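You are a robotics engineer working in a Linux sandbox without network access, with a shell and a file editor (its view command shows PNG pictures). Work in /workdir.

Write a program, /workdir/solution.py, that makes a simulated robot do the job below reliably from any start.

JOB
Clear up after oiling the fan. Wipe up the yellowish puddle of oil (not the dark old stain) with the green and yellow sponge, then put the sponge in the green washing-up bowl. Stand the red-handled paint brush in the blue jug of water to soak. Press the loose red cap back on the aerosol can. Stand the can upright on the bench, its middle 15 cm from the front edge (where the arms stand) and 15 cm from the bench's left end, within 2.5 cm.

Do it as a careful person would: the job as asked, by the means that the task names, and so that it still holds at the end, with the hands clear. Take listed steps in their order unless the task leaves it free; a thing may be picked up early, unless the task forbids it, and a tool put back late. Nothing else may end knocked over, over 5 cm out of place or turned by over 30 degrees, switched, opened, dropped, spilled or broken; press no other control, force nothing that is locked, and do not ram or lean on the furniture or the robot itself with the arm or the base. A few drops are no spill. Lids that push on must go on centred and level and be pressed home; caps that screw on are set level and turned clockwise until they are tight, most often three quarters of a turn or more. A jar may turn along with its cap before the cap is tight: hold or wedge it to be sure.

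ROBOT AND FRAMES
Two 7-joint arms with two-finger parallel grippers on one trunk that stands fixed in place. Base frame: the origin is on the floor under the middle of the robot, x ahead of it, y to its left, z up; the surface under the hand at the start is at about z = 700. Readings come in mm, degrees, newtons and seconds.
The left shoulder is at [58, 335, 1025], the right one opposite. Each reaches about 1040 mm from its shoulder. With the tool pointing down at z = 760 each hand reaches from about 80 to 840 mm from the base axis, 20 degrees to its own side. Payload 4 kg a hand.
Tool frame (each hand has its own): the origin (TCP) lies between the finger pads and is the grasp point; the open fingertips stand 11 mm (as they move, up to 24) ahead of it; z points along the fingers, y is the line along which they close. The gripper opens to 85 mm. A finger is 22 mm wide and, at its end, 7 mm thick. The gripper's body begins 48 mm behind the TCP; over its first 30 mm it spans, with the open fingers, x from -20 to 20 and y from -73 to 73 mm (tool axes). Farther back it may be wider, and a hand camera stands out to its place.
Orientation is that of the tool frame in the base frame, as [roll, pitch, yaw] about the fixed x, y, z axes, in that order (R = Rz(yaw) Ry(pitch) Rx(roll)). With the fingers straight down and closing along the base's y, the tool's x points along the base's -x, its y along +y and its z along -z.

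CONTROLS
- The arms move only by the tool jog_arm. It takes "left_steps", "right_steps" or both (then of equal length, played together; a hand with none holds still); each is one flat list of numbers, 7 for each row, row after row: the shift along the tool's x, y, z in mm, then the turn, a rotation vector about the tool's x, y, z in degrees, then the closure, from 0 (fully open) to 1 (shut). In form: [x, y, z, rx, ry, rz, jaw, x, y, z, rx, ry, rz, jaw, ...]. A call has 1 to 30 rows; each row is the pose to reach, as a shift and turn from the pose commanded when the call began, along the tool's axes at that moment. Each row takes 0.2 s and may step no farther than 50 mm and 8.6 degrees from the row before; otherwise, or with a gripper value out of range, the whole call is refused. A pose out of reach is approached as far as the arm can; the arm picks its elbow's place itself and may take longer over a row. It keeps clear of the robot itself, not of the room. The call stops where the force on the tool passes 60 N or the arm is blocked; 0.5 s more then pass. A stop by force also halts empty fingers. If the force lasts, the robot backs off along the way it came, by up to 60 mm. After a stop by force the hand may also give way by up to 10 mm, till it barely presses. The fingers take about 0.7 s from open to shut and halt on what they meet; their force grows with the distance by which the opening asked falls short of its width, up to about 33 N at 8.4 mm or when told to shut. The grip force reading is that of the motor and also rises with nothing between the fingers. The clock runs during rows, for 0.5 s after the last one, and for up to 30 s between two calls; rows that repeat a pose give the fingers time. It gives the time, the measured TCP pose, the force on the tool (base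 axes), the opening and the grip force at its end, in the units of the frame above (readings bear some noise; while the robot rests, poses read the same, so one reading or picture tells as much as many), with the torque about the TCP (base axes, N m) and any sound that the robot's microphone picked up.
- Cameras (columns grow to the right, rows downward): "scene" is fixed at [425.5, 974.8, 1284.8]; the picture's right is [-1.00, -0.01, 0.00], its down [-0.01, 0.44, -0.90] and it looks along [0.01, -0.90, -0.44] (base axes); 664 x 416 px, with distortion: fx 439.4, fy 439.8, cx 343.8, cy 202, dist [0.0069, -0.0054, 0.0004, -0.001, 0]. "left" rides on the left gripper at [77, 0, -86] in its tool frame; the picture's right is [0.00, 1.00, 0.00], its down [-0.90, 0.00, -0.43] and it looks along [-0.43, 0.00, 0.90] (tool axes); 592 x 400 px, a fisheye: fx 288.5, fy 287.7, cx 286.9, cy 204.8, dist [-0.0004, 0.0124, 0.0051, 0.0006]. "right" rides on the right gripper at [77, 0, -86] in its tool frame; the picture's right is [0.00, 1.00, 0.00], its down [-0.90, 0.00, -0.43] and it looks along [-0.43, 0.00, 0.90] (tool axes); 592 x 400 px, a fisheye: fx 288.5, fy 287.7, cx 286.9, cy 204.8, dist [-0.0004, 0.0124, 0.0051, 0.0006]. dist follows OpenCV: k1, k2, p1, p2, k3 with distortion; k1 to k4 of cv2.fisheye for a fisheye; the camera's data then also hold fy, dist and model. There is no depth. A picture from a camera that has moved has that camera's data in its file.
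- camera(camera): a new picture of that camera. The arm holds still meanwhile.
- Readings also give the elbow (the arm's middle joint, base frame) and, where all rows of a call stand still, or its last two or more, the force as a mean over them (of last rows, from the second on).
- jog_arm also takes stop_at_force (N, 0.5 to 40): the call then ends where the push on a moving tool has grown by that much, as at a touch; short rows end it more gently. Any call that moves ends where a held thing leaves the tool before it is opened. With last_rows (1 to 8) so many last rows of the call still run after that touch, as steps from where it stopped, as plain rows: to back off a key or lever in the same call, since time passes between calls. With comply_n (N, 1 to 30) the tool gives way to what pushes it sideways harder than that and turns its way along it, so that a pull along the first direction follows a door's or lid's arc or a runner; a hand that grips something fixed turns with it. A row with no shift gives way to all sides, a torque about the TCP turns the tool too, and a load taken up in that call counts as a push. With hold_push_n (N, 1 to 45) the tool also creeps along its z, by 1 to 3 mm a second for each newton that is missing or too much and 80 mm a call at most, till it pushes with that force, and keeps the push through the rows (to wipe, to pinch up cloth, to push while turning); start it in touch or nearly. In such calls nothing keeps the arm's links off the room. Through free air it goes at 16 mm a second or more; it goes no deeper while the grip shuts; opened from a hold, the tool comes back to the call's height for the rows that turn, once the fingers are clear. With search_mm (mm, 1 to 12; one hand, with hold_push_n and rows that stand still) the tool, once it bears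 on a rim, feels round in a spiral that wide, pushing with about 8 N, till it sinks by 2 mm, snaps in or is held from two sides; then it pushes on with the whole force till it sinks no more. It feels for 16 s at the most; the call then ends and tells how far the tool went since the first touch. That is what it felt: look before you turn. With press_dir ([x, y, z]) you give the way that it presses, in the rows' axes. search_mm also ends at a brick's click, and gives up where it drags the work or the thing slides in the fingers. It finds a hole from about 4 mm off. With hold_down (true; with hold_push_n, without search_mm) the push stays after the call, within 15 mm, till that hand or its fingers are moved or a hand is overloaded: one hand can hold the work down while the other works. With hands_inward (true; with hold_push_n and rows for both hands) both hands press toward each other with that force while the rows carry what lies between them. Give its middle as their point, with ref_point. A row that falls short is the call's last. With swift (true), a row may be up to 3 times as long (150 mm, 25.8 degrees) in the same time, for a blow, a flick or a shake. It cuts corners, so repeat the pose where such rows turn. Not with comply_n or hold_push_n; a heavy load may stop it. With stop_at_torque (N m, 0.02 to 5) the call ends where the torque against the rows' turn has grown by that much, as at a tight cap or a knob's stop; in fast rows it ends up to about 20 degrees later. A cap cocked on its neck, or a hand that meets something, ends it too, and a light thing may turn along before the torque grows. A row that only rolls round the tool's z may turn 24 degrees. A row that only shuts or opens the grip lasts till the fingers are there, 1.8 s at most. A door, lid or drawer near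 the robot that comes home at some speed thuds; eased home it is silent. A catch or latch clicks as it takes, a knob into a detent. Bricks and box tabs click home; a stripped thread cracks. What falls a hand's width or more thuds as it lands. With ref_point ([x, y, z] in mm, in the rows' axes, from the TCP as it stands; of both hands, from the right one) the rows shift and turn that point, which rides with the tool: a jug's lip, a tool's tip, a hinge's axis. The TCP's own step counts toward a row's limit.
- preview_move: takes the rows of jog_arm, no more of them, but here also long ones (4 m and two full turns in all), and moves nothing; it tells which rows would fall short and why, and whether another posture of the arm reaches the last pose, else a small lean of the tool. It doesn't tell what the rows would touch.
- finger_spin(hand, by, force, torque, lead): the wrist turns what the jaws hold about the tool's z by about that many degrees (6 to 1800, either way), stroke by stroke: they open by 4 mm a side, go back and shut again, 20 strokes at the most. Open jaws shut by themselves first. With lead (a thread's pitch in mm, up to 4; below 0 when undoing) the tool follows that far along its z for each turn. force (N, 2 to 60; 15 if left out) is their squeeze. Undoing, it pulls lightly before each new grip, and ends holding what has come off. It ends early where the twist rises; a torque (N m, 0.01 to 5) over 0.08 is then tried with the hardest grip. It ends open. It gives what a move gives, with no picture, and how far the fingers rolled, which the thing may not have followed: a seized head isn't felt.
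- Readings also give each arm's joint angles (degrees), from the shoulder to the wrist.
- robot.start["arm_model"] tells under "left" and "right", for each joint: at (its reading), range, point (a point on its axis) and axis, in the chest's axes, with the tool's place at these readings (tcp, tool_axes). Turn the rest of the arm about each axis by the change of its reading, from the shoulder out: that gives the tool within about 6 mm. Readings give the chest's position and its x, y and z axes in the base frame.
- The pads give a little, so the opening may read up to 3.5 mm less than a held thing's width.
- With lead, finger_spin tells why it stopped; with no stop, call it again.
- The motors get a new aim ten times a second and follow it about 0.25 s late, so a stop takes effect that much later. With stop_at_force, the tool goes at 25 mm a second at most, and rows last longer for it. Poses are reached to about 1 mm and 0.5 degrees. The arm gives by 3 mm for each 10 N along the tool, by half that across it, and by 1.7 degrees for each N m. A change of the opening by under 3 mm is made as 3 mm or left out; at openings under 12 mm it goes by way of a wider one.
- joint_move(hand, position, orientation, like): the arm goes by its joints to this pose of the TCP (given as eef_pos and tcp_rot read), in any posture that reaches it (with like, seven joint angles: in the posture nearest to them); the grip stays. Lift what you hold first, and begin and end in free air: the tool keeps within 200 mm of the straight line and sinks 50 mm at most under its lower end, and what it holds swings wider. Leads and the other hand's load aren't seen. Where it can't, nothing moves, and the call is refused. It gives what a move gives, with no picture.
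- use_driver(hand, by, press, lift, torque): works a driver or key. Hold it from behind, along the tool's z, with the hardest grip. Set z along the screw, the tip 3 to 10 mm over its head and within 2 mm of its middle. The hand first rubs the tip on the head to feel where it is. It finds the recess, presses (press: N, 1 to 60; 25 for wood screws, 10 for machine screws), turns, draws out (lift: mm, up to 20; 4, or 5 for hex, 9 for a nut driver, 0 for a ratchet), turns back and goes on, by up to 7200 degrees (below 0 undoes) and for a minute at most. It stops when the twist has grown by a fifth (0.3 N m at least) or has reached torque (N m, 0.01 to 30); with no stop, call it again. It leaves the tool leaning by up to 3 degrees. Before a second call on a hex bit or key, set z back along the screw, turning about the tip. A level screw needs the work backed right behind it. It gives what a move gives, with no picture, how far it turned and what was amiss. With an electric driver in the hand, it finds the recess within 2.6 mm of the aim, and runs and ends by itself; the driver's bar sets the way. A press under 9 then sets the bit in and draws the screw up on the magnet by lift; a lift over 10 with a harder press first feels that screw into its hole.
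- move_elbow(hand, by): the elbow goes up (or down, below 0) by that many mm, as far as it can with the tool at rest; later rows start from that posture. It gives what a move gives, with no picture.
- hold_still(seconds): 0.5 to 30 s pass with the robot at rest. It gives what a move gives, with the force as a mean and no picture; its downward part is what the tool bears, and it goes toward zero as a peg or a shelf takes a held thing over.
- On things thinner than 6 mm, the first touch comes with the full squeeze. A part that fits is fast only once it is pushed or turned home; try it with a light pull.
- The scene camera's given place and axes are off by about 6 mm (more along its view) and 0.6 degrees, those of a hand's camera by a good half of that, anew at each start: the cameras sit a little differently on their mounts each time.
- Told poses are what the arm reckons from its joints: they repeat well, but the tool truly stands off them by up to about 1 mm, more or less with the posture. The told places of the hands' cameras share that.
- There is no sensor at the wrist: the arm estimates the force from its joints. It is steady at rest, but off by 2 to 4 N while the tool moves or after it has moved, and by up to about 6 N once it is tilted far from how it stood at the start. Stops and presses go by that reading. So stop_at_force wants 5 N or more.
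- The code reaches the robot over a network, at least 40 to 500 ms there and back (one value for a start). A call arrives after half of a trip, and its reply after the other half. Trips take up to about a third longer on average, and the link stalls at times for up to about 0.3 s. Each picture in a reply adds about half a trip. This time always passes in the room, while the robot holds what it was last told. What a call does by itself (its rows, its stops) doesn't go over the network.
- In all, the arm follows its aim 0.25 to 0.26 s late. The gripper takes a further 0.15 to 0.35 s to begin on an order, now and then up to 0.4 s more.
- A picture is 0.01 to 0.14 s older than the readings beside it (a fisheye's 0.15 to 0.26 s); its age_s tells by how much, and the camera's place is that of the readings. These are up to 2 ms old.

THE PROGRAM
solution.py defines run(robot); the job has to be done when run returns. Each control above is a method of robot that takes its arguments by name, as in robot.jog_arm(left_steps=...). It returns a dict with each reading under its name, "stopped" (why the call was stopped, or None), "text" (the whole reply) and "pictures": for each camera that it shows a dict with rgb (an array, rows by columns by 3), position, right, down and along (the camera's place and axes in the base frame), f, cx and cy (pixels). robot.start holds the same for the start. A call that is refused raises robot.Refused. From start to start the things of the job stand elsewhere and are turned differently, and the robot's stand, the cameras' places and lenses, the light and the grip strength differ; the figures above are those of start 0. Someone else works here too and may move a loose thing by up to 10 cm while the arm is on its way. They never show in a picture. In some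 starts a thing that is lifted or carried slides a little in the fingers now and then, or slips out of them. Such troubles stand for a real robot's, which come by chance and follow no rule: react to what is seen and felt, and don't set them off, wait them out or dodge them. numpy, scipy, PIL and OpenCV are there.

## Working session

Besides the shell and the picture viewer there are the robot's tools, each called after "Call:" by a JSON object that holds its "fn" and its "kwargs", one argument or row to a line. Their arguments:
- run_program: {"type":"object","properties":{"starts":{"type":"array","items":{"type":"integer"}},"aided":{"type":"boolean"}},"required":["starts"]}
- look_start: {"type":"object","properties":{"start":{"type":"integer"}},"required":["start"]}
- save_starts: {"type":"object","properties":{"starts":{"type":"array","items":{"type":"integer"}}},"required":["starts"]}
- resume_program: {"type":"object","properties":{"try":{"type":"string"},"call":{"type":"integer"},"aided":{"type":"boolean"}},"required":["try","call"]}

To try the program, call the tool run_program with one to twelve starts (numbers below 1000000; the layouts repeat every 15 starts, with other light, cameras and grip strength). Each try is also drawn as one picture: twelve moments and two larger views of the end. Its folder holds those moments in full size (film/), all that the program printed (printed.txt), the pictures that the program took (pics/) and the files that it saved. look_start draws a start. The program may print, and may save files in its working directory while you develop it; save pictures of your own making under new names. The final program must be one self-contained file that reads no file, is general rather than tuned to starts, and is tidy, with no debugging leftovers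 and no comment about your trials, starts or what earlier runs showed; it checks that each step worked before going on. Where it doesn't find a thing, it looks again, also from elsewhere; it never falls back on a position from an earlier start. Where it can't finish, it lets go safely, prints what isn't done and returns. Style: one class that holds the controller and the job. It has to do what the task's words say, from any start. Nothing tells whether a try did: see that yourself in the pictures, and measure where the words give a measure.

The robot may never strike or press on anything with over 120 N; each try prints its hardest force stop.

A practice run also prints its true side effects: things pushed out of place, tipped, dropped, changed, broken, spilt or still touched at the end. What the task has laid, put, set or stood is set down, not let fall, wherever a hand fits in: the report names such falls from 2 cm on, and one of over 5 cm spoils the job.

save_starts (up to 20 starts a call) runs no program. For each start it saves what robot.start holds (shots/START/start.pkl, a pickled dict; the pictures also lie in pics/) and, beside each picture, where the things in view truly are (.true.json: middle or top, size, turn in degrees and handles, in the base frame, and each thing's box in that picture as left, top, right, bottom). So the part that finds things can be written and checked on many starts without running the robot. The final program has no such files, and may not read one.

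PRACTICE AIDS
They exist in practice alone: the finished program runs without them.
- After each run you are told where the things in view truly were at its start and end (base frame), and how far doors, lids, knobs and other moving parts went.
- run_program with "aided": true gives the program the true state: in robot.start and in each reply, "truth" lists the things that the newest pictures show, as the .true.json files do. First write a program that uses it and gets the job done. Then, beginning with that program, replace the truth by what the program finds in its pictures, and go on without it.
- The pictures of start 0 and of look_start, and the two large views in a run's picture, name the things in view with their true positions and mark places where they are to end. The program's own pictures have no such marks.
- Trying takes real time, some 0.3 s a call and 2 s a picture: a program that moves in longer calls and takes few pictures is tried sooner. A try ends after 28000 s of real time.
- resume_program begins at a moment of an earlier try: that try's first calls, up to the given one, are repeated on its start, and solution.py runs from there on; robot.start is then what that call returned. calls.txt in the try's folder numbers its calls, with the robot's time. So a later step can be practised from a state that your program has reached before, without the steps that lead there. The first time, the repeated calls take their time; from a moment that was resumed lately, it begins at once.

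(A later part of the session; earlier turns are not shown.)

```bash
cd /workdir; cat dev/p0_head.py dev/p1_vision.py
```

```text
"""Clear the bench after oiling the fan.

Lengths are in mm and angles in degrees, in the robot's base frame.
A hand's pose is [x, y, z, heading, lean_x, lean_y]: the heading is the side on
which its camera sits, the lean is the way in which its fingers tilt from
straight down. A thing's frame is a 4 x 4 matrix at the middle of its foot.
"""
import itertools
from types import SimpleNamespace

import cv2
import numpy as np
from scipy.optimize import least_squares, minimize
from scipy.spatial.transform import Rotation

HANDS = ("left", "right")
SIDE = {"left": 1, "right": -1}
BENCH_Z = 700.0
WORK_AREA = (150.0, 1060.0, -700.0, 560.0)  # x from, x to, y from, y to
PLAN_STEP = 2.0
FULL_OPENING = 85.0
CAN_HEIGHT = 162.0
CAP_HEIGHT = 46.0
CAPPED_HEIGHT = 176.0
JUG_HEIGHT = 145.0
BOWL_FLOOR = 7.0
EDGE_DISTANCE = 150.0
OVERHEAD_Z = 910.0  # the fingers clear every thing from here up
SWING_Z = 1060.0  # from here up an arm may swing by its joints
NOZZLE_VIEW_Z = BENCH_Z + CAN_HEIGHT + 165  # the camera's height for a close look at the can
CAN_LIFT = 12.0
TRIES = 6  # for each step of the job

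# Words by which the robot tells that a guarded move touched, or that the grip gave.
TOUCHED = "as much as was asked"
SHIFTED = "left the tool"

# Places from which the hand cameras look over the bench: x, y, z, heading.
TOURS = {"left": [(330, 280, 1170, -130), (520, -40, 1020, -70), (680, 60, 1180, 0)],
         "right": [(400, -330, 1170, 120), (520, -200, 1000, 60), (700, -170, 1150, 0)]}

# Each thing is a few upright rounded boxes: colour, middle along the thing,
# half length, half width, corner radius, bottom, top, inset at the bottom.
SHAPES = {
    "sponge": [("sponge", 0, 45, 30, 7, 0, 32, 0)],
    "bowl": [("teal", 0, 168, 148, 78, 0, 140, 28), ("teal", 0, 180, 160, 90, 135, 150, 0)],
    "brush": [("red", -80, 30, 14, 13, 3, 13, 0), ("red", -35, 22, 10.5, 2, 3, 13, 0),
              ("red", -8, 10, 16, 5, 3, 13, 0), ("red", 8, 8, 22, 3, 3, 13, 0),
              (None, 35, 20, 25, 2, 0, 17, 0), ("dark", 82, 28, 25, 2, 1, 16, 0)],
    "jug": [("blue", 0, 58, 58, 58, 0, JUG_HEIGHT, 11), ("blue", 75, 19, 9, 3, 122, 138, 0),
            ("blue", 87, 7, 9, 5, 40, 130, 0), ("blue", -58, 22, 18, 18, 110, JUG_HEIGHT, 14)],
    "cap": [("red", 0, 33, 33, 33, 0, CAP_HEIGHT - 4, 0), ("red", 0, 30, 30, 30, 0, CAP_HEIGHT, 0)],
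    "upturned cap": [("red", 0, 33, 33, 33, 4, CAP_HEIGHT, 0), ("red", 0, 30, 30, 30, 0, CAP_HEIGHT, 0)],
    "lying cap": [("red", 0, CAP_HEIGHT / 2, width, 2, 33 - depth, 33 + depth, 0)
                  for width, depth in ((33, 8), (29, 19), (19, 29), (8, 33))],
    "can": [(None, 0, 33, 33, 33, 0, CAN_HEIGHT, 0)],
    "capped can": [(None, 0, 33, 33, 33, 0, CAPPED_HEIGHT, 0),
                   ("red", 0, 33, 33, 33, CAPPED_HEIGHT - CAP_HEIGHT, CAPPED_HEIGHT - 4, 0),
                   ("red", 0, 30, 30, 30, CAPPED_HEIGHT - CAP_HEIGHT, CAPPED_HEIGHT, 0)],
}
ROUND = ("jug", "cap", "upturned cap", "can", "capped can")

# The ways in which the cap can rest, each a quarter turn from the next, and the height of its middle.
CAP_RESTS = {"upturned cap": CAP_HEIGHT / 2, "lying cap": 33.0, "cap": CAP_HEIGHT / 2}

# The rims of the can's foot, dome, cup and nozzle: radius, height, weight, faintest edge that counts.
CAN_RIMS = [(33, 0, 0.2, 0.03), (32.5, 123, 0.4, 0.03), (14, 149, 0.14, 0.05), (7.5, 160, 0.26, 0.08)]

# The opening before the grip, the width held and the opening asked.
GRIPS = {"sponge": (85, 48, 43), "brush": (60, 26, 0),
         **dict.fromkeys([*CAP_RESTS, "capped can"], (85, 66, 59))}

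# Ways to take a thing: the fingertips' height, turns that are equally good, then places along
# it, skews, pitches and rolls, the best first. Fine grips suit its use, rough ones only move it.
ANY_TURN = range(0, 360, 15)
FINE = {"sponge": (12, (0, 180), (0, -10), (0,), (20, 14, 27), (0,)),
        "brush": (2, (180,), (-75,), (0,), (-15, -8, 0, 8, 15), (0,)),
        "cap": (14, ANY_TURN, (0,), (0,), (0,), (0,)),
        "upturned cap": (7, ANY_TURN, (0,), (0,), (48, 54), (0,)),
        "lying cap": (18, (0,), (0,), (0,), (48, 54), (0,)),
        "capped can": (140, ANY_TURN, (0,), (0,), (0,), (0,))}
ROUGH = {"sponge": (2, (0, 180), (0, -22, 22, -38, 38), (0, -12, 12, -24, 24),
                    (10, -10, -25, 25, 35, 45, 54), (0, -7, 7, -14, 14)),
         "brush": (2, (0, 180), (-40, -75), (0, -20, 20), (0, -15, 15, -30, 30, 42), (0, -8, 8)),
         "cap": (8, ANY_TURN, (0,), (0,), (0, 12, 24, 36), (0,)),
         "upturned cap": (8, ANY_TURN, (0,), (0,), (0, 12, 24, 36), (0,)),
         "lying cap": (18, (0, 180), (0,), (0,), (0, -15, 15, -30, 30), (0, -10, 10)),
         "capped can": (136, ANY_TURN, (0,), (0,), (0, 12, 24), (0,))}


class BenchClearer:
    """The robot's controller, its perception and the job."""

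    def __init__(self, robot):
        self.robot = robot
        self.state = robot.start
        self.opening = {hand: FULL_OPENING for hand in HANDS}
        self.mount = {hand: np.zeros(6) for hand in HANDS}
        self.white = {hand: self.bench_colour(robot.start["pictures"][hand]) for hand in HANDS}
        self.things = {}  # name: frame
        self.last_seen = {}  # name: place, of things that were lost from sight
        self.settled = set()
        self.load = {hand: None for hand in HANDS}  # name and frame in the tool's frame
        self.active = "right"
        self.wiped = self.snapped = False
        self.corner = self.oil = self.bare_room = self.clutter_room = None

    # ------------------------------------------------------------- geometry

    @staticmethod
    def frame(x, y, yaw=0.0, z=BENCH_Z):
        frame = np.eye(4)
        cos, sin = np.cos(np.radians(yaw)), np.sin(np.radians(yaw))
        frame[:2, :2] = [[cos, -sin], [sin, cos]]
        frame[:3, 3] = x, y, z
        return frame

    @staticmethod
    def turn(axis, angle):
        frame = np.eye(4)
        frame[:3, :3] = Rotation.from_euler(axis, angle, degrees=True).as_matrix()
        return frame

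    @staticmethod
    def shift(x=0.0, y=0.0, z=0.0):
        frame = np.eye(4)
        frame[:3, 3] = x, y, z
        return frame

    @staticmethod
    def yaw_of(frame):
        return np.degrees(np.arctan2(frame[1, 0], frame[0, 0]))

    @staticmethod
    def way(angle):
        return np.array([np.cos(np.radians(angle)), np.sin(np.radians(angle))])

    @staticmethod
    def carry(frame, points):
        return points @ frame[:3, :3].T + frame[:3, 3]

    def tool_frame(self, pose):
        frame = self.frame(pose[0], pose[1], pose[3], pose[2])
        swing = Rotation.from_rotvec([pose[5], -pose[4], 0], degrees=True).as_matrix()
        frame[:3, :3] = swing @ frame[:3, :3] @ np.diag([1.0, -1.0, -1.0])
        return frame

    def pose_of(self, frame, near):
        """The pose of a tool frame, with its heading within half a turn of near."""
        along = frame[:3, 2]
        across = np.hypot(along[0], along[1]) + 1e-12
        lean = along[:2] / across * np.degrees(np.arctan2(across, -along[2]))
        upright = Rotation.from_rotvec([-lean[1], lean[0], 0], degrees=True).as_matrix()
        heading = self.yaw_of(upright @ frame[:3, :3])
        return np.array([*frame[:3, 3], (heading - near + 180) % 360 - 180 + near, *lean])

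    @staticmethod
    def outline(part, levels=2):
        """Points round a part of a thing, in the thing's frame."""
        _, middle, length, width, radius, bottom, top, inset = part
        angles = np.radians(np.arange(5, 360, 10) if radius > 15 else np.arange(15, 360, 30))
        ring = np.stack([np.cos(angles), np.sin(angles)], 1)
        corners = np.sign(ring) * [length - radius, width - radius] + [middle, 0]
        return np.vstack([
            np.column_stack([corners + ring * (radius - inset * (1 - share)),
                             np.full(len(ring), bottom + share * (top - bottom))])
            for share in np.linspace(0, 1, levels)])

    def surface(self, name, levels=2):
        return np.vstack([self.outline(part, levels) for part in SHAPES[name]])

    def on_bench(self, place, margin=0.0):
        """Whether a place lies this far inside the bench's front edge and left end."""
        return ((place - self.corner[:2, 3]) @ self.corner[:2, :2] * [1, -1]).min(-1) > margin

    @staticmethod
    def places_of(plan):
        """The place of each cell of a plan of the work area."""
        return np.moveaxis(np.indices(plan.shape), 0, -1) * PLAN_STEP + WORK_AREA[::2]

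    @staticmethod
    def read_plan(plan, points):
        cells = np.clip((points[:, :2] - WORK_AREA[::2]) / PLAN_STEP, 0, np.subtract(plan.shape, 1))
        return plan[tuple(np.round(cells).astype(int).T)]

    @staticmethod
    def tip_ahead(opening):
        """How far the fingertips stand ahead of the TCP."""
        return 57 * np.sqrt(1 - (opening / 114 - 0.087) ** 2) - 31.9

    def gripper_blocks(self, opening):
        """The corners of the convex pieces of the fingers and the palm, in the tool frame."""
        tip, half = self.tip_ahead(opening), opening / 2
        cuts = [(tip, 11, half, half + 8), (tip - 38, 11, half, half + 12),
                (tip - 50, 19, half - 3, half + 31), (-80, 20, 0, 70)]
        blocks = [[[x * cut[1], side * y, cut[0]] for cut in pair for x in (1, -1) for y in cut[2:]]
                  for side in (1, -1) for pair in zip(cuts, cuts[1:])]
        blocks.append([[x, y, z] for x in (-38, 38) for y in (-30, 30) for z in (-66, -90)])
        return np.array(blocks, float)

    # -------------------------------------------------------------- pictures

    def aim_view(self, picture, mount):
        """A picture's camera, with the error of its mount taken out."""
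        told = np.array([picture["right"], picture["down"], picture["along"]], float)
        axes = Rotation.from_rotvec(mount[3:], degrees=True).as_matrix() @ told
        return SimpleNamespace(
            picture=picture, position=picture["position"] + mount[:3] @ told, axes=axes,
            focal=np.array([picture["f"], picture["fy"]]),
            centre=np.array([picture["cx"], picture["cy"]]), dist=np.array(picture["dist"]))

    @staticmethod
    def project(view, points):
        local = (points - view.position) @ view.axes.T
        across = np.hypot(local[..., 0], local[..., 1]) + 1e-9
        angle = np.minimum(np.arctan2(across, local[..., 2]), 1.7)
        radius = angle * np.polyval([*view.dist[::-1], 1.0], angle ** 2)
        return view.centre + view.focal * local[..., :2] * (radius / across)[..., None]

    @staticmethod
    def cast(view, pixels, z):
        """Where the rays through these pixels meet the height z."""
        flat = (pixels - view.centre) / view.focal
        radius = np.hypot(flat[..., 0], flat[..., 1]) + 1e-9
        angle = radius
        for _ in range(6):
            angle = radius / np.polyval([*view.dist[::-1], 1.0], angle ** 2)
        rays = np.concatenate([flat * (np.sin(angle) / radius)[..., None],
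                               np.cos(angle)[..., None]], -1) @ view.axes
        reach = (z - view.position[2]) / np.minimum(rays[..., 2], -1e-3)
        return view.position + rays * reach[..., None]

    def from_above(self, view, image, area, step, z=BENCH_Z):
        """An image redrawn as a plan of the height z: rows run along x, columns along y."""
        x, y = np.meshgrid(np.arange(area[0], area[1], step), np.arange(area[2], area[3], step),
                           indexing="ij")
        pixels = self.project(view, np.dstack([x, y, np.full(x.shape, z)])).astype(np.float32)
        return cv2.remap(image, pixels[..., 0], pixels[..., 1], cv2.INTER_LINEAR)

    def bench_colour(self, picture):
        """The colour of the pale surface under the hands, which serves as white."""
        view = self.aim_view(picture, np.zeros(6))
        x, y = view.position[:2]
        plan = self.from_above(view, picture["rgb"], (x - 60, x + 160, y - 200, y + 200), 4)
        pixels = plan.reshape(-1, 3).astype(np.float32)
        low, high = np.percentile(pixels.sum(1), [60, 90])
        return np.median(pixels[(pixels.sum(1) >= low) & (pixels.sum(1) <= high)], 0)

    def colour_cast(self, views):
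        """The tint that the pale top still has in these views, where it isn't overexposed."""
        pixels = [np.ones((1, 3))]
        for view in views:
            sound = view.free * (cv2.dilate(view.picture["rgb"].max(2), np.ones((3, 3))) < 252)
            plan = self.from_above(view, view.rgb * sound[..., None], WORK_AREA, 4)
            roughness = cv2.morphologyEx(plan[..., 1], cv2.MORPH_GRADIENT, np.ones((5, 5)))
            pixels.append(plan[(plan[..., 1] > 0.7) & (np.ptp(plan, axis=2) < 0.14) & (roughness < 0.05)])
        pixels = np.vstack(pixels)
        return np.float32(np.median(pixels / pixels[:, 1:2], 0))

    def make_view(self, hand, picture, tool, opening):
        """A picture with its colour maps and a mask of what the gripper leaves free."""
        view = self.aim_view(picture, self.mount[hand])
        view.hand, view.tool, view.opening = hand, tool, opening
        view.rgb = cv2.GaussianBlur(picture["rgb"].astype(np.float32), (0, 0), 0.8) / self.white[hand]
        hue, saturation, value = cv2.split(cv2.cvtColor(view.rgb, cv2.COLOR_RGB2HSV))
        view.grey = view.rgb.mean(2)

        def tint(middle, width, least):
            near = np.clip((width - np.abs((hue - middle + 180) % 360 - 180)) / 6 + 0.5, 0, 1)
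            strong = np.clip((saturation - least) / (0.6 * least) + 0.5, 0, 1)
            return near * strong * np.clip((value - 0.08) / 0.08, 0, 1)

        view.maps = {
            "red": tint(358, 16, 0.3) * np.clip((value * saturation - 0.09) / 0.05, 0, 1),
            "sponge": np.maximum(tint(115, 40, 0.2), tint(58, 20, 0.42)),
            "teal": tint(172, 15, 0.2), "blue": tint(214, 20, 0.16),
            "dark": np.clip((0.42 - value) / 0.14 + 0.5, 0, 1)}
        rows, columns = np.indices(hue.shape)
        free = np.hypot(columns - view.centre[0], rows - view.centre[1]) < 1.08 * view.focal[0]
        free = free.astype(np.uint8)
        for block in self.gripper_blocks(opening):
            corners = self.project(view, self.carry(tool, block)).astype(np.int32)
            cv2.fillConvexPoly(free, cv2.convexHull(corners), 0)
        view.free = cv2.erode(free, np.ones((9, 9), np.uint8)).astype(np.float32)
        return view

    def look(self, hand):
        """Take a picture. What the hand holds is measured in it and then masked out."""
        picture = self.robot.camera(camera=hand)["pictures"][hand]
        view = self.make_view(hand, picture, self.tool(hand), self.state[hand + "_opening"])
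        if self.load[hand]:
            self.measure_hold(view)
            name, hold = self.load[hand]
            self.blank_out(view, view.free, name, view.tool @ hold)
        return view

    def blank_out(self, view, image, name, frame):
        """Clear an image where the view shows this thing, and a little round it."""
< truncated lines 299-365 >
            canvas = np.zeros((3 * (bottom - top), 3 * (right - left)), np.uint8)
            for points in pixels:
                corners = np.round(((points - [left, top]) * 3 + 1) * 16).astype(np.int32)
                cv2.fillConvexPoly(canvas, cv2.convexHull(corners), 255, shift=4)
            shape = cv2.resize(canvas, (right - left, bottom - top), interpolation=cv2.INTER_AREA)
            yield colour, np.s_[top:bottom, left:right], shape.astype(np.float32) / 255

    def coloured_parts(self, name):
        parts = {}
        for part in SHAPES[name]:
            if part[0]:
                parts.setdefault(part[0], []).append(self.outline(part))
        return parts

    def overlap(self, views, parts, frame):
        return sum(float((shape * view.free[box] * (view.maps[colour][box] - 0.5)).sum())
                   for view in views for colour, box, shape in self.silhouettes(view, parts, frame))

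    def likeness(self, view, name, frame):
        """How well a view shows the thing there (up to 1); None if it is mostly out of sight."""
        parts = self.coloured_parts(name)
        points = self.carry(frame, np.vstack([p for outlines in parts.values() for p in outlines]))
        if self.in_sight(view, points) < (0.3 if name == "bowl" else 0.45):
            return None
        scores = []
        for colour, box, shape in self.silhouettes(view, parts, frame):
            band = cv2.dilate(shape, np.ones((13, 13))) - cv2.dilate(shape, np.ones((5, 5)))
            inside, outside = shape * view.free[box], band * view.free[box]
            if inside.sum() > 20:
                scores.append((inside * view.maps[colour][box]).sum() / inside.sum()
                              - (outside * view.maps[colour][box]).sum() / (outside.sum() + 1))
        return float(np.mean(scores)) if scores else None

    def sample(self, view, image, points):
        pixels = self.project(view, points).astype(np.float32)[None]
        return cv2.remap(image, pixels[..., 0], pixels[..., 1], cv2.INTER_LINEAR)[0]

    def in_sight(self, view, points):
        """The share of these points that a view shows."""
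        return self.sample(view, view.free, points).mean()

    def fit(self, name, views, frame_for, start, steps):
        """Vary a few numbers until the thing's shape covers its colours in the views."""
        parts = self.coloured_parts(name)
        best = np.array(start, float)
        for share in (1.0, 0.3):
            simplex = np.vstack([best, best + np.diag(steps) * share])
            best = minimize(lambda values: -self.overlap(views, parts, frame_for(*values)), best,
                            method="Nelder-Mead",
                            options={"initial_simplex": simplex, "xatol": 0.1, "fatol": 1.0}).x
        return best

    def guesses(self, name, views):
        """Rough places for a thing, one for each patch of its main colour."""
        colour, outlines = next(iter(self.coloured_parts(name).items()))
        points = np.vstack(outlines)
        z = BENCH_Z + points[:, 2].mean()
        least, places = 0.15 * np.ptp(points[:, 0]) * np.ptp(points[:, 1]), []
        for view in views:
            plan = self.from_above(view, view.maps[colour] * view.free, WORK_AREA, 3, z) > 0.5
            plan = cv2.morphologyEx(plan.astype(np.uint8), cv2.MORPH_OPEN, np.ones((3, 3)))
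            _, _, stats, middles = cv2.connectedComponentsWithStats(plan)
            for area, middle in zip(9 * stats[1:, 4], 3 * middles[1:, ::-1] + WORK_AREA[::2]):
                if area > least and self.on_bench(middle) and all(np.hypot(*(middle - p)) > 25 for p in places):
                    places.append(middle)
        return places, points[:, 0].mean()

    def spot(self, name, views):
        """The frame of a thing as the views show it, or None. The sponge may stand on its edge."""
        if name == "can":
            return self.spot_can(views)
        parts = self.coloured_parts(name)
        places, offset = self.guesses(name, views)
        yaws = ANY_TURN if name in ("brush", "jug") else [0] if name in ROUND else ANY_TURN[:12]
        rests = [(np.eye(4), 0)] + [(self.shift(0, 16, 30) @ self.turn("x", 90), 0.04)] * (name == "sponge")
        best, best_score = None, 0.45
        for place, (rest, doubt) in itertools.product(places, rests):
            def lying(x, y, yaw):
                return self.frame(x, y, yaw) @ rest

            values = [*place, 0]
            for back in (offset, 0):
                tries = [[*(values[:2] - back * self.way(yaw)), yaw] for yaw in yaws] + [values]
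                values = max(tries, key=lambda v: self.overlap(views, parts, lying(*v)))
                if self.overlap(views, parts, lying(*values)) > 0 or back:
                    values = self.fit(name, views, lying, values, [10, 10, 8])
            scores = [self.likeness(view, name, lying(*values)) for view in views]
            scores = [score - doubt for score in scores if score is not None]
            if scores and (max(scores) + np.mean(scores)) / 2 > best_score and self.on_bench(values[:2], 10):
                best, best_score = lying(*values), (max(scores) + np.mean(scores)) / 2
        self.last_score = best_score
        return best

    def spot_cap(self, views):
        """How the cap rests and its frame, or None. Its hollow looks darker than its top."""
        frames = {name: self.spot(name, views) for name in ("cap", "lying cap")}
        scores = {name: self.overlap(views, self.coloured_parts(name), frame)
                  for name, frame in frames.items() if frame is not None}
        if not scores:
            return None
        name = max(scores, key=scores.get)
        top = self.carry(frames[name], np.array([[*radius * self.way(angle), CAP_HEIGHT]
                                                 for radius in (6, 14, 22) for angle in ANY_TURN]))
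        reds = [np.median(self.sample(view, view.rgb, top)[:, 0]) for view in views if self.in_sight(view, top) > 0.9]
        self.last_score = list(scores.values()), reds
        if not reds:
            return None
        return "upturned cap" if name == "cap" and np.mean(reds) < 0.58 else name, frames[name]

    @staticmethod
    def ring(inner, outer, step):
        """A filter that takes the mean over a ring."""
        span = np.arange(-int(outer / step) - 1, int(outer / step) + 2) * step
        radius = np.hypot(*np.meshgrid(span, span))
        weights = np.clip(np.minimum(radius - inner, outer - radius) / step + 0.5, 0, 1)
        return (weights / weights.sum()).astype(np.float32)

    def can_scores(self, views):
        """Places, and how well the views show the rims of the bare can at each of them."""
        total, count = 0, 0
        for view, (radius, height, weight, faint) in itertools.product(views, CAN_RIMS):
            plan, free = (self.from_above(view, image, WORK_AREA, PLAN_STEP, BENCH_Z + height)
                          for image in (view.grey, view.free))
            along, across = np.gradient(np.log(plan + 0.15))
            strength = (free > 0.99) / (along ** 2 + across ** 2 + faint ** 2)
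            ring = self.ring(radius - 2, radius + 2, PLAN_STEP)
            angle = 2 * np.arctan2(*(np.indices(ring.shape)[::-1] - len(ring) // 2))
            rim = (cv2.filter2D(strength * (along ** 2 - across ** 2), -1, ring * np.cos(angle))
                   + cv2.filter2D(strength * 2 * along * across, -1, ring * np.sin(angle)))
            total, count = total + weight * rim, count + weight * free
        scores = total / np.maximum(count, 1) ** 0.7
        places = self.places_of(scores)
        scores *= self.on_bench(places, 15)
        for name in {*CAP_RESTS, "jug", "bowl"} & set(self.things):
            scores[np.linalg.norm(places - self.things[name][:2, 3], axis=2) < 50] = 0
        return places.reshape(-1, 2), scores.ravel()

    def spot_can(self, views):
        places, scores = self.can_scores(views)
        self.last_score = scores.max()
        return self.frame(*places[scores.argmax()]) if scores.max() > 0.32 else None

    def nozzle_from_above(self, view, frame):
        """The can's exact frame from a view close over its nozzle, or None."""
        step, (x, y) = 0.25, frame[:2, 3]
        area = (x - 20, x + 20, y - 20, y + 20)
        plan = self.from_above(view, view.grey, area, step, BENCH_Z + CAN_HEIGHT - 1)
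        score = (cv2.filter2D(plan, -1, self.ring(4.5, 7.3, step))
                 - cv2.filter2D(plan, -1, self.ring(7.7, 10, step)))[48:-48, 48:-48]
        peak = np.array(np.unravel_index(score.argmax(), score.shape)) + 48
        self.last_score = score.max()
        return self.frame(*(peak * step + area[::2])) if score.max() > 0.25 else None

    def oil_plan(self, view, area, step):
        """Plans of the pale top: how yellow it is, how bright, and where oil could be told on it."""
        red, green, blue = cv2.split(cv2.GaussianBlur(self.from_above(view, view.rgb, area, step),
                                                      (0, 0), 2 / step))
        yellow = (green - blue) / (green + 0.02)
        usable = ((self.from_above(view, view.free, area, step) > 0.99) & (green > 0.45)
                  & (np.abs(red - green) < 0.07 * green) & (yellow < 0.36))
        return SimpleNamespace(yellow=yellow, redder=(red - green) / (green + 0.02), bright=green, usable=usable)

    def spot_puddle(self, views):
        """Points of the yellowish patch that most views show darker than the bare top round it, or None."""
        patches = []
        for view in views:
            plan = self.oil_plan(view, WORK_AREA, PLAN_STEP)
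            oily = (plan.usable & (plan.yellow > 0.1) & (plan.redder < 0.012)).astype(np.uint8)
            count, labels = cv2.connectedComponents(cv2.morphologyEx(oily, cv2.MORPH_OPEN, np.ones((5, 5))))
            for label in range(1, count):
                patch = labels == label
                outer, inner = (cv2.dilate(np.uint8(patch), np.ones((size, size))) for size in (19, 9))
                band, points = outer > inner, np.argwhere(patch) * PLAN_STEP + WORK_AREA[::2]
                if (len(points) > 100 and np.ptp(points, axis=0).max() < 220
                        and np.median(plan.yellow[patch]) > 0.135
                        and np.median(plan.bright[patch]) < 0.94 * np.median(plan.bright[band])
                        and (plan.usable & (np.abs(plan.yellow) < 0.06))[band].mean() > 0.6):
                    patches.append(points)

        def support(points):
            return sum(np.linalg.norm(other.mean(0) - points.mean(0)) < 40 for other in patches), len(points)

        return max(patches, key=support, default=None)

    def oil_left(self, view):
        """Points at or near the puddle that a close view shows oily. Shade is a little yellow, too."""
        low, high = self.oil.min(0) - 45, self.oil.max(0) + 45
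        plan = self.oil_plan(view, (low[0], high[0], low[1], high[1]), 1.0)
        away = np.ones(plan.usable.shape, np.uint8)
        away[tuple((self.oil - low).astype(int).T)] = 0
        away = cv2.distanceTransform(away, cv2.DIST_L2, 3)
        if plan.usable[away < 3].mean() < 0.8:
            raise RuntimeError("the place of the puddle is hidden")
        shade = np.maximum(1 - plan.bright / np.percentile(plan.bright[plan.usable], 65), 0)
        yellow = plan.yellow - np.percentile(plan.yellow[plan.usable], 35) - 0.2 * shade
        other = (~plan.usable | ((yellow > 0.02) & (plan.redder > 0.02))).astype(np.uint8)
        other = cv2.dilate(cv2.morphologyEx(other, cv2.MORPH_OPEN, np.ones((5, 5))), np.ones((15, 15)))
        oily = ((yellow > 0.025) & (other == 0) & (away < 20)).astype(np.uint8)
        return np.argwhere(cv2.morphologyEx(oily, cv2.MORPH_OPEN, np.ones((3, 3)))) + low

    def spot_corner(self, views):
        """The frame of the bench's front left corner, or None: the pale top ends there in two steps."""
        step, area = 2.0, (100.0, 700.0, -200.0, 700.0)
        total, count = 0, 0
        for view in views:
            plan = cv2.GaussianBlur(self.from_above(view, view.rgb, area, step), (0, 0), 1)
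            grey = plan.mean(2)
            seen = cv2.erode(self.from_above(view, view.free, area, step), np.ones((7, 7))) > 0.99
            pale = cv2.erode(np.float32((grey > 0.6) & (np.ptp(plan, axis=2) < 0.08 * grey)), np.ones((7, 7)))
            drops = [np.clip(1 - np.roll(grey, 2 * way, axis) / (np.roll(grey, -2 * way, axis) + 0.02), 0, 0.25)
                     * np.roll(pale, -6 * way, axis) for axis, way in ((0, 1), (1, -1))]
            total, count = total + seen * np.array(drops), count + seen
        edges = np.float32(total / (count + 0.3))
        best, best_score = None, 0.07
        for yaw in np.arange(-8, 8.5, 0.5):
            turn = cv2.getRotationMatrix2D((250, 100), yaw, 1)
            front, end = (cv2.warpAffine(edge, turn, edge.shape[::-1]) for edge in edges)
            score = np.sqrt(cv2.blur(front, (160, 1), anchor=(159, 0), borderType=cv2.BORDER_CONSTANT)
                            * cv2.blur(end, (1, 75), anchor=(0, 0), borderType=cv2.BORDER_CONSTANT) + 1e-6)
            _, score, _, peak = cv2.minMaxLoc(cv2.GaussianBlur(score, (0, 0), 1.5))
            if score > best_score:
                place = (cv2.invertAffineTransform(turn) @ [*peak, 1])[::-1] * step + area[::2]
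                best, best_score = self.frame(*place, -yaw), score
        self.last_score = best_score
        return best

    def bare_top(self, views):
        """A plan of how far the clean pale top stretches round each place."""
        plans = [self.oil_plan(view, WORK_AREA, PLAN_STEP) for view in views]
        bare = np.any([plan.usable & (np.abs(plan.yellow) < 0.06) for plan in plans], axis=0)
        bare &= self.on_bench(self.places_of(bare), 10)
        bare = cv2.morphologyEx(bare.astype(np.uint8), cv2.MORPH_CLOSE, np.ones((5, 5)))
        cv2.fillConvexPoly(bare, cv2.convexHull(np.int32((self.oil - WORK_AREA[::2])[:, ::-1] / PLAN_STEP)), 0)
        return PLAN_STEP * cv2.distanceTransform(bare, cv2.DIST_L2, 3)

    def clutter(self, view):
        """A plan of how far each place is from things that are no part of the job: bright, black or wiry."""
        _, saturation, value = cv2.split(cv2.cvtColor(view.rgb, cv2.COLOR_RGB2HSV))
        soft = cv2.GaussianBlur(view.grey, (0, 0), 2.5)
        wiry = cv2.GaussianBlur(np.abs(view.grey - soft) / (soft + 0.1), (0, 0), 3) > 0.075
        odd = ((saturation > 0.36) | (value < 0.17) | wiry) * cv2.erode(view.free, np.ones((13, 13)))
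        for name, frame in self.things.items():
            self.blank_out(view, odd, name, frame)
        odd = cv2.morphologyEx(odd, cv2.MORPH_OPEN, np.ones((5, 5)))
        odd = self.from_above(view, odd, WORK_AREA, PLAN_STEP, BENCH_Z + 15) > 0.5
        odd &= self.on_bench(self.places_of(odd), 25) & (self.bare_room < 8)
        return PLAN_STEP * np.minimum(cv2.distanceTransform(np.uint8(~odd), cv2.DIST_L2, 3), 50)
```

```bash
cd /workdir; sed -n 96,168p dev/p1_vision.py; echo -----------; cat dev/p2_motion.py
```

```text
    def blank_out(self, view, image, name, frame):
        """Clear an image where the view shows this thing, and a little round it."""
        for _, box, shape in self.silhouettes(view, {None: [self.outline(part) for part in SHAPES[name]]}, frame):
            image[box] *= cv2.dilate(shape, np.ones((13, 13))) == 0

    def measure_hold(self, view):
        """Note how the load lies in the fingers, if it has slid."""
        name, hold = self.load[view.hand]

        def slid(x, z, pitch):
            return view.tool @ self.shift(x, 0, z) @ self.turn("y", pitch) @ hold

        slide = self.fit(name, [view], slid, [0, 0, 0], [4, 0, 4] if name == "brush" else [4, 4, 0])
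        old, new = (self.likeness(view, name, slid(*values)) or 0 for values in ([0, 0, 0], slide))
        if (np.abs(slide) > [3, 6, 4]).any() and new > max(old + 0.05, 0.4):
            self.load[view.hand] = name, np.linalg.inv(view.tool) @ slid(*slide)

    def match_bench(self, first, second):
        """Pixels in two views that show the same spots of the bench's grain."""
        step, plans, shared = 1.5, [], 1
        for view in (first, second):
            plan = self.from_above(view, view.grey, WORK_AREA, step)
            plan = cv2.GaussianBlur(plan, (0, 0), 1.2) / (cv2.GaussianBlur(plan, (0, 0), 10) + 0.05)
            plans.append(np.clip(128 + 400 * (plan - 0.94), 0, 255).astype(np.uint8))
            shared = shared * (self.from_above(view, view.free, WORK_AREA, step) > 0.99)
        shared = cv2.erode(shared.astype(np.uint8), np.ones((21, 21), np.uint8))
        spots = cv2.goodFeaturesToTrack(plans[0], 600, 0.002, 10, mask=shared, blockSize=9)
        if spots is None:
            return np.zeros((0, 2)), np.zeros((0, 2))
        there = cv2.calcOpticalFlowPyrLK(*plans, spots, None, winSize=(25, 25), maxLevel=2)[0]
        back = cv2.calcOpticalFlowPyrLK(*plans[::-1], there, None, winSize=(25, 25), maxLevel=2)[0]
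        good = (np.linalg.norm(back - spots, axis=2) < 0.5) & (np.linalg.norm(there - spots, axis=2) < 16)
        pixels = []
        for view, found in ((first, spots[good]), (second, there[good])):
            places = found[:, ::-1] * step + WORK_AREA[::2]
            pixels.append(self.project(view, np.column_stack([places, np.full(len(places), BENCH_Z)])))
        return pixels

    def calibrate(self, hand, views):
        """Find a camera's tint, and how it sits on its mount, so that all its views agree on the bench."""
        pairs = list(itertools.combinations(range(len(views)), 2))
        if not pairs:
            raise RuntimeError(f"the {hand} hand gets no views of the bench")
        self.white[hand] = self.white[hand] * self.colour_cast(views)
        for scales in ((4.0, 1.5), (1.0, 0.5)):
            matches = [self.match_bench(views[i], views[j]) for i, j in pairs]

            def misfit(mount):
                aimed = [self.aim_view(view.picture, mount) for view in views]
                gaps = [self.cast(aimed[i], a, BENCH_Z) - self.cast(aimed[j], b, BENCH_Z)
                        for (i, j), (a, b) in zip(pairs, matches)]
                return np.concatenate([np.vstack(gaps)[:, :2].ravel(), mount / [4, 4, 4, 0.4, 0.4, 0.4]])

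            for scale in scales:
                self.mount[hand] = least_squares(misfit, self.mount[hand], loss="cauchy", f_scale=scale).x
            views = [self.make_view(hand, view.picture, view.tool, view.opening) for view in views]
        return views

    # -------------------------------------------------------- finding things

    def silhouettes(self, view, parts, frame):
        """For each colour of a thing: where it lies in the picture and its drawn shape there."""
        height, width = view.grey.shape
        for colour, outlines in parts.items():
            pixels = [self.project(view, self.carry(frame, points)) for points in outlines]
            left, top = np.maximum(np.vstack(pixels).min(0) - 8, 0).astype(int)
            right, bottom = np.minimum(np.vstack(pixels).max(0) + 9, [width, height]).astype(int)
            if right <= left or bottom <= top:
                continue
            canvas = np.zeros((3 * (bottom - top), 3 * (right - left)), np.uint8)
            for points in pixels:
                corners = np.round(((points - [left, top]) * 3 + 1) * 16).astype(np.int32)
-----------
    # ---------------------------------------------------------------- moving

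    def tool(self, hand):
        frame = self.shift(*self.state[hand + "_eef_pos"])
        frame[:3, :3] = Rotation.from_euler("xyz", self.state[hand + "_tcp_rot"], degrees=True).as_matrix()
        return frame

    def pose(self, hand):
        return self.pose_of(self.tool(hand), -SIDE[hand] * self.state[hand + "_joint angles"][6])

    def rows(self, hand, poses):
        back, rows, turn = np.linalg.inv(self.tool(hand)), [], np.zeros(3)
        for pose in poses:
            step = back @ self.tool_frame(pose)
            short = Rotation.from_matrix(step[:3, :3]).as_rotvec(degrees=True)
            long = short * (1 - 360 / (np.linalg.norm(short) + 1e-9))
            turn = short if np.linalg.norm(short - turn) < np.linalg.norm(long - turn) else long
            rows += [*step[:3, 3], *turn, 1 - self.opening[hand] / FULL_OPENING]
        return {hand + "_steps": [round(float(value), 3) for value in rows]}

    def gripping(self, hand):
        return self.state[hand + "_grasp_force"] > 1.5 and self.state[hand + "_opening"] > 8

    def jog(self, hand, poses, **options):
        """Play poses as the rows of one call. Returns why it ended early, if that is harmless."""
        self.state = self.robot.jog_arm(**self.rows(hand, poses), **options)
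        self.snapped |= "snap" in (self.state.get("heard") or "")
        stopped = self.state["stopped"] or ""
        if self.load[hand] and not self.gripping(hand):
            self.feel_for_load(hand)
        if stopped and TOUCHED not in stopped and SHIFTED not in stopped:
            raise RuntimeError(f"the {hand} hand was stopped: {stopped}")
        return stopped

    def feel_for_load(self, hand):
        """Close a slack grip a little, to tell whether it is empty."""
        (name, hold), self.load[hand] = self.load[hand], None
        self.set_fingers(hand, max(self.opening[hand] - 4, 0))
        if not self.gripping(hand):
            self.last_seen[name] = (self.tool(hand) @ hold)[:2, 3]
            raise RuntimeError(f"the {name} slipped out of the {hand} hand")
        self.load[hand] = name, hold

    def move(self, hand, goal, speed=140.0, **options):
        """Go straight to a pose. Tells whether a guarded move touched something on the way."""
        if self.holds(hand, "capped can"):
            speed = min(speed, 50.0)
        for _ in range(12):
            start = self.pose(hand)
            gap = goal - start
            count = max(np.linalg.norm(gap[:3]) / (0.2 * speed), (abs(gap[3]) + np.hypot(*gap[4:])) / 5.2, 2)
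            legs = int(np.ceil(count / 30))
            shares = np.linspace(0, 1, int(np.ceil(count / legs)) + 1)[1:]
            if not options:
                shares = shares * shares * (3 - 2 * shares)
            stopped = self.jog(hand, start + np.outer(shares / legs, gap), **options)
            if TOUCHED in stopped:
                return True
            if not stopped and not options and np.abs(self.pose(hand) - start - gap / legs).max() > 20:
                break
            if not stopped and legs == 1:
                return False
        raise RuntimeError(f"the {hand} hand fell short of its aim")

    def set_fingers(self, hand, opening):
        self.opening[hand] = opening
        for _ in range(3):
            if not self.jog(hand, [self.pose(hand)] * 4):
                break

    def can_follow(self, hand, waypoints):
        poses, last = [], self.pose(hand)
        for pose in waypoints:
            count = int((abs(pose[3] - last[3]) + np.hypot(*(pose[4:] - last[4:]))) // 40) + 1
            poses += list(np.linspace(last, pose, count + 1)[1:])
            last = pose
        try:
            return "fall short" not in self.robot.preview_move(**self.rows(hand, poses))["text"]
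        except self.robot.Refused:
            return False

    def arm(self, hand):
        """The shoulder's place, and the lengths of upper arm, forearm and hand."""
        model = self.robot.start["arm_model"][hand]
        joints = np.array([*model["point"][1::2], model["tcp"]])
        return joints[0] + self.robot.start["chest position"], np.linalg.norm(np.diff(joints, axis=0), axis=1)

    def bearing(self, hand, place):
        return float(np.degrees(np.arctan2(*(place - self.arm(hand)[0][:2])[::-1])))

    def strain(self, hand, tool):
        """How awkward a tool frame is for the arm: 0 is easy, infinity is out of reach."""
        shoulder, (upper, fore, length) = self.arm(hand)
        wrist = tool[:3, 3] - length * tool[:3, 2]
        span = np.linalg.norm(wrist - shoulder)
        apart = np.hypot(wrist[0] - shoulder[0], wrist[1] + shoulder[1])  # from the other shoulder
        if not 275 < span < upper + fore - 10 or abs(wrist[1]) > 700 or apart < 240:
            return np.inf
        line = (wrist - shoulder) / span
        up = np.array([0, 0, 1]) - line[2] * line
        along = (upper ** 2 - fore ** 2 + span ** 2) / (2 * span)
        elbow = shoulder + along * line + np.sqrt(upper ** 2 - along ** 2) * up / np.linalg.norm(up)
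        bend = np.degrees(np.arccos(np.clip((wrist - elbow) @ tool[:3, 2] / fore, -1, 1)))
        if bend > 112:
            return np.inf
        steep = np.degrees(np.arcsin(line[2]) + np.arccos(along / upper))
        return (max(span - (upper + fore - 40), 0) / 6 + max(350 - span, 0) / 10 + max(steep - 72, 0) / 2
                + max(bend - 90, 0) / 3 + max(abs(wrist[1]) - 550, 0) / 15 + max(360 - apart, 0) / 10)

    def hand_points(self, hand, opening):
        """Points on the gripper, its camera, the wrist and what it holds, in the tool frame."""
        blocks = self.gripper_blocks(opening)
        points = [np.linspace(blocks[:, :4], blocks[:, 4:], 4).reshape(-1, 3),
                  list(itertools.product((60, 82, 100), (-22, 0, 22), (-76, -100, -122))),
                  list(itertools.product((60, 90), (-45, 0, 45), (-130, -155))),
                  list(itertools.product((-58,), (-28, 0, 28), (-68, -90, -112))),
                  [[*self.way(angle) * (42 if z > -150 else 49), z]
                   for angle in range(0, 360, 30) for z in range(-90, -360, -22)]]
        if self.load[hand]:
            name, hold = self.load[hand]
            points.append(self.carry(hold, self.surface(name, 3)[::2]))
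        return np.vstack(points)

    def gap_to(self, name, points):
        """The least distance from these points to a thing, below 0 inside it. The bowl is hollow."""
        local, sides = self.carry(np.linalg.inv(self.things[name]), points), []
        for _, middle, length, width, radius, bottom, top, inset in SHAPES[name]:
            beyond = np.abs(local[:, :2] - [middle, 0]) - [length - radius, width - radius]
            side = (np.linalg.norm(np.maximum(beyond, 0), axis=1) + np.minimum(beyond.max(1), 0) - radius
                    + inset * np.clip((top - local[:, 2]) / (top - bottom), 0, 1))
            sides.append((side, np.maximum(bottom - local[:, 2], local[:, 2] - top)))
        gap = min(self.least_gap(*pair) for pair in sides)
        if name == "bowl":
            gap = max(gap, self.least_gap(-sides[0][0] - 4, local[:, 2] - SHAPES[name][-1][6]))
        return gap

    def room(self, points, skip=()):
        """The least distance from these points to the things on the bench."""
        low = points[points[:, 2] < max(points[:, 2].min() + 1, BENCH_Z + 300)]
        return min([self.gap_to(name, low) for name in self.things if name not in skip] + [200.0])

    @staticmethod
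    def least_gap(side, above):
        return (np.hypot(np.maximum(side, 0), np.maximum(above, 0)) + np.minimum(np.maximum(side, above), 0)).min()

    def sweep(self, points, waypoints):
        """Where points of the hand pass on the way through these poses."""
        poses = [waypoints[0]]
        for first, second in zip(waypoints, waypoints[1:]):
            count = int(max(np.linalg.norm((second - first)[:3]) / 30, np.abs(second - first)[3:].max() / 10)) + 1
            poses += list(np.linspace(first, second, count + 1)[1:])
        return np.vstack([self.carry(self.tool_frame(pose), points) for pose in poses])

    def sweep_frames(self, points, tools):
        heading = self.pose_of(tools[0], 0)[3]
        return self.sweep(points, [self.pose_of(tool, heading) for tool in tools])

    def raised(self, hand, pose, z):
        """A pose lifted to the height z, and drawn in as far as the arm's length asks."""
        shoulder, (upper, fore, length) = self.arm(hand)
        pose = np.array([*pose[:2], max(pose[2], z), *pose[3:]])
        arm = pose[:3] - length * self.tool_frame(pose)[:3, 2] - shoulder
        most = np.sqrt(max((upper + fore - 11) ** 2 - arm[2] ** 2, 1))
        pose[:2] -= arm[:2] * max(1 - most / np.hypot(*arm[:2]), 0)
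        return pose

    def route(self, hand, goal):
        """Waypoints to a pose: straight if it is near, else over the top. The can is carried low."""
        start, points = self.pose(hand), self.hand_points(hand, self.opening[hand])
        need = min(25, *(self.room(self.sweep(points, [pose])) - 6 for pose in (start, goal)))
        gap, routes = goal - start, []
        if self.holds(hand, "capped can"):
            aside = np.array([-gap[1], gap[0], 0, 0, 0, 0]) / (np.hypot(*gap[:2]) + 1)
            bends = [start + share * gap + offset * aside
                     for offset in (-50, 50, -100, 100, -150, 150) for share in (0.5, 0.15)]
            routes = [[]] + [[bend] for bend in bends if self.on_bench(bend[:2], 45)]
            routes += [[start + [0, 0, z, 0, 0, 0], goal + [0, 0, z, 0, 0, 0]] for z in (30, 60)]
        elif np.hypot(*gap[:2]) < 130 and np.abs(gap[3:]).max() < 35:
            routes = [[]]
        for z in range(int(OVERHEAD_Z), 1200, 30):
            top = [self.raised(hand, start, z), self.raised(hand, goal, z)]
            if self.sweep(points, top)[:, 2].min() > BENCH_Z + CAPPED_HEIGHT + 5:
                routes.append([pose for pose, end in zip(top, (start, goal)) if np.abs(pose - end).max() > 2])
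        best, most = None, 3
        for route in routes:
            room = self.room(self.sweep(points, [start, *route, goal]))
            if room > need:
                return route + [goal]
            if room > most + 1:
                best, most = route + [goal], room
        return best

    def go_to_best(self, hand, plans):
        """Go to the first pose of the cheapest plan that the arm can follow, and return that plan.

        A plan is a cost and a list of tool frames. None is returned if no plan will do.
        """
        options = []
        for cost, frames in plans:
            first = self.pose_of(frames[0], -20 * SIDE[hand])
            cost += (max(self.strain(hand, frame) for frame in frames) + abs(first[3] - self.pose(hand)[3]) / 45
                     + max(abs(first[3] + 20 * SIDE[hand]) - 130, 0) / 8)
            if self.load[hand] and not self.on_bench((frames[0] @ self.load[hand][1])[:2, 3], 50):
                cost += 20
            if np.isfinite(cost):
                options.append((cost, [self.pose_of(frame, first[3]) for frame in frames]))
        if options:
            self.take_turn(hand)
        tried = []
        for _, poses in sorted(options, key=lambda option: option[0]):
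            if len(tried) >= 20:
                break
            if any(np.abs(poses[0] - other).max() < 12 for other in tried):
                continue
            tried.append(poses[0])
            route = self.route(hand, poses[0])
            if route and self.can_follow(hand, route + poses[1:]):
                for pose in route:
                    self.move(hand, pose)
                return poses
        return None

    def camera_over(self, x, y, z, heading, lean):
        """The tool frame that puts a hand's camera at a place, looking down."""
        return self.frame(x, y, heading, z) @ self.turn("y", -lean) @ self.turn("x", 180) @ self.shift(-77, 0, 86)

    def look_from_best(self, hand, choices):
        """Take a picture from the cheapest of these costs and tool frames; None if none is reached."""
        points = self.hand_points(hand, self.opening[hand])
        plans = [(cost, [tool]) for cost, tool in choices if self.room(self.carry(tool, points)) > 25]
        return self.look(hand) if self.go_to_best(hand, plans) else None

    def hover_camera(self, hand, x, y, z, leans=(0,), headings=range(0, 360, 30)):
        """Take a picture from straight over a place."""
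        return self.look_from_best(hand, [(abs(lean - leans[0]) / 8, self.camera_over(x, y, z, heading, lean))
                                          for heading, lean in itertools.product(headings, leans)])

    def view_aside(self, hand, points):
        """Take a picture from a new side, where the fingers and their load leave these points in sight."""
        own, choices = self.look(hand), []
        for heading, lean, back, aside in itertools.product(range(0, 360, 30), (0, 15, 30, 45), (0, 130),
                                                            (-280, -170, 170, 280)):
            place = points[:, :2].mean(0) - back * self.way(heading) + aside * self.way(heading + 90)
            tool = self.camera_over(*place, 1080, heading, lean)
            seen = self.in_sight(own, self.carry(own.tool @ np.linalg.inv(tool), points))
            travel = np.linalg.norm(place - own.position[:2])
            if seen > 0.35 and travel > 90:
                choices.append((30 * (1 - seen) + np.hypot(back, aside) / 60 + lean / 10 + travel / 150, tool))
        return self.look_from_best(hand, choices)

    def rise(self, hand, z):
        """Lift a hand to the height z: straight up or, if the arm can't, toward the middle of its side."""
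        start, points = self.pose(hand), self.hand_points(hand, self.opening[hand])
        if start[2] > z - 5:
            return
        detours = ([self.raised(hand, start, low), np.array([450, SIDE[hand] * 200, z + 50, heading, 0, 0])]
                   for low in OVERHEAD_Z - np.arange(0, 160, 50) for heading in (start[3], 0))
        ways = itertools.chain([[self.raised(hand, start, z)]],
                               (way for way in detours if self.room(self.sweep(points, way)) > 3))
        for pose in next((way for way in ways if self.can_follow(hand, way)), [self.raised(hand, start, z)]):
            self.move(hand, pose)

    def swing(self, hand, goal):
        """Rise, then go by the joints to a high pose in the arm's plain posture. Tells whether that worked."""
        self.rise(hand, SWING_Z)
        inward = -SIDE[hand] * self.bearing(hand, goal[:2])
        try:
            self.state = self.robot.joint_move(
                hand=hand, position=goal[:3].tolist(),
                orientation=Rotation.from_matrix(self.tool_frame(goal)[:3, :3]).as_euler("xyz", True).tolist(),
                like=[inward, 25, 0, 75, 0, 85, float(np.clip(-SIDE[hand] * goal[3] - inward, -160, 160))])
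        except self.robot.Refused:
            return False
        return True

    def park(self, hand):
        """Take a hand up and out to its own side."""
        goal = np.array([480, SIDE[hand] * 520, SWING_Z, 0, 0, 0], float)
        if np.abs(self.pose(hand) - goal).max() > 20 and not self.swing(hand, goal):
            self.move(hand, goal)

    def take_turn(self, hand):
        """Make way for a hand by parking the other one, and unwind its arm if need be."""
        if hand != self.active:
            self.park(self.active)
            self.active = hand
        turn, tilt, roll = self.state[hand + "_joint angles"][:3]
        if (tilt < -8 or max(abs(turn), abs(roll)) > 115) and not self.holds(hand, "capped can"):
            self.swing(hand, self.raised(hand, self.pose(hand), SWING_Z))
```

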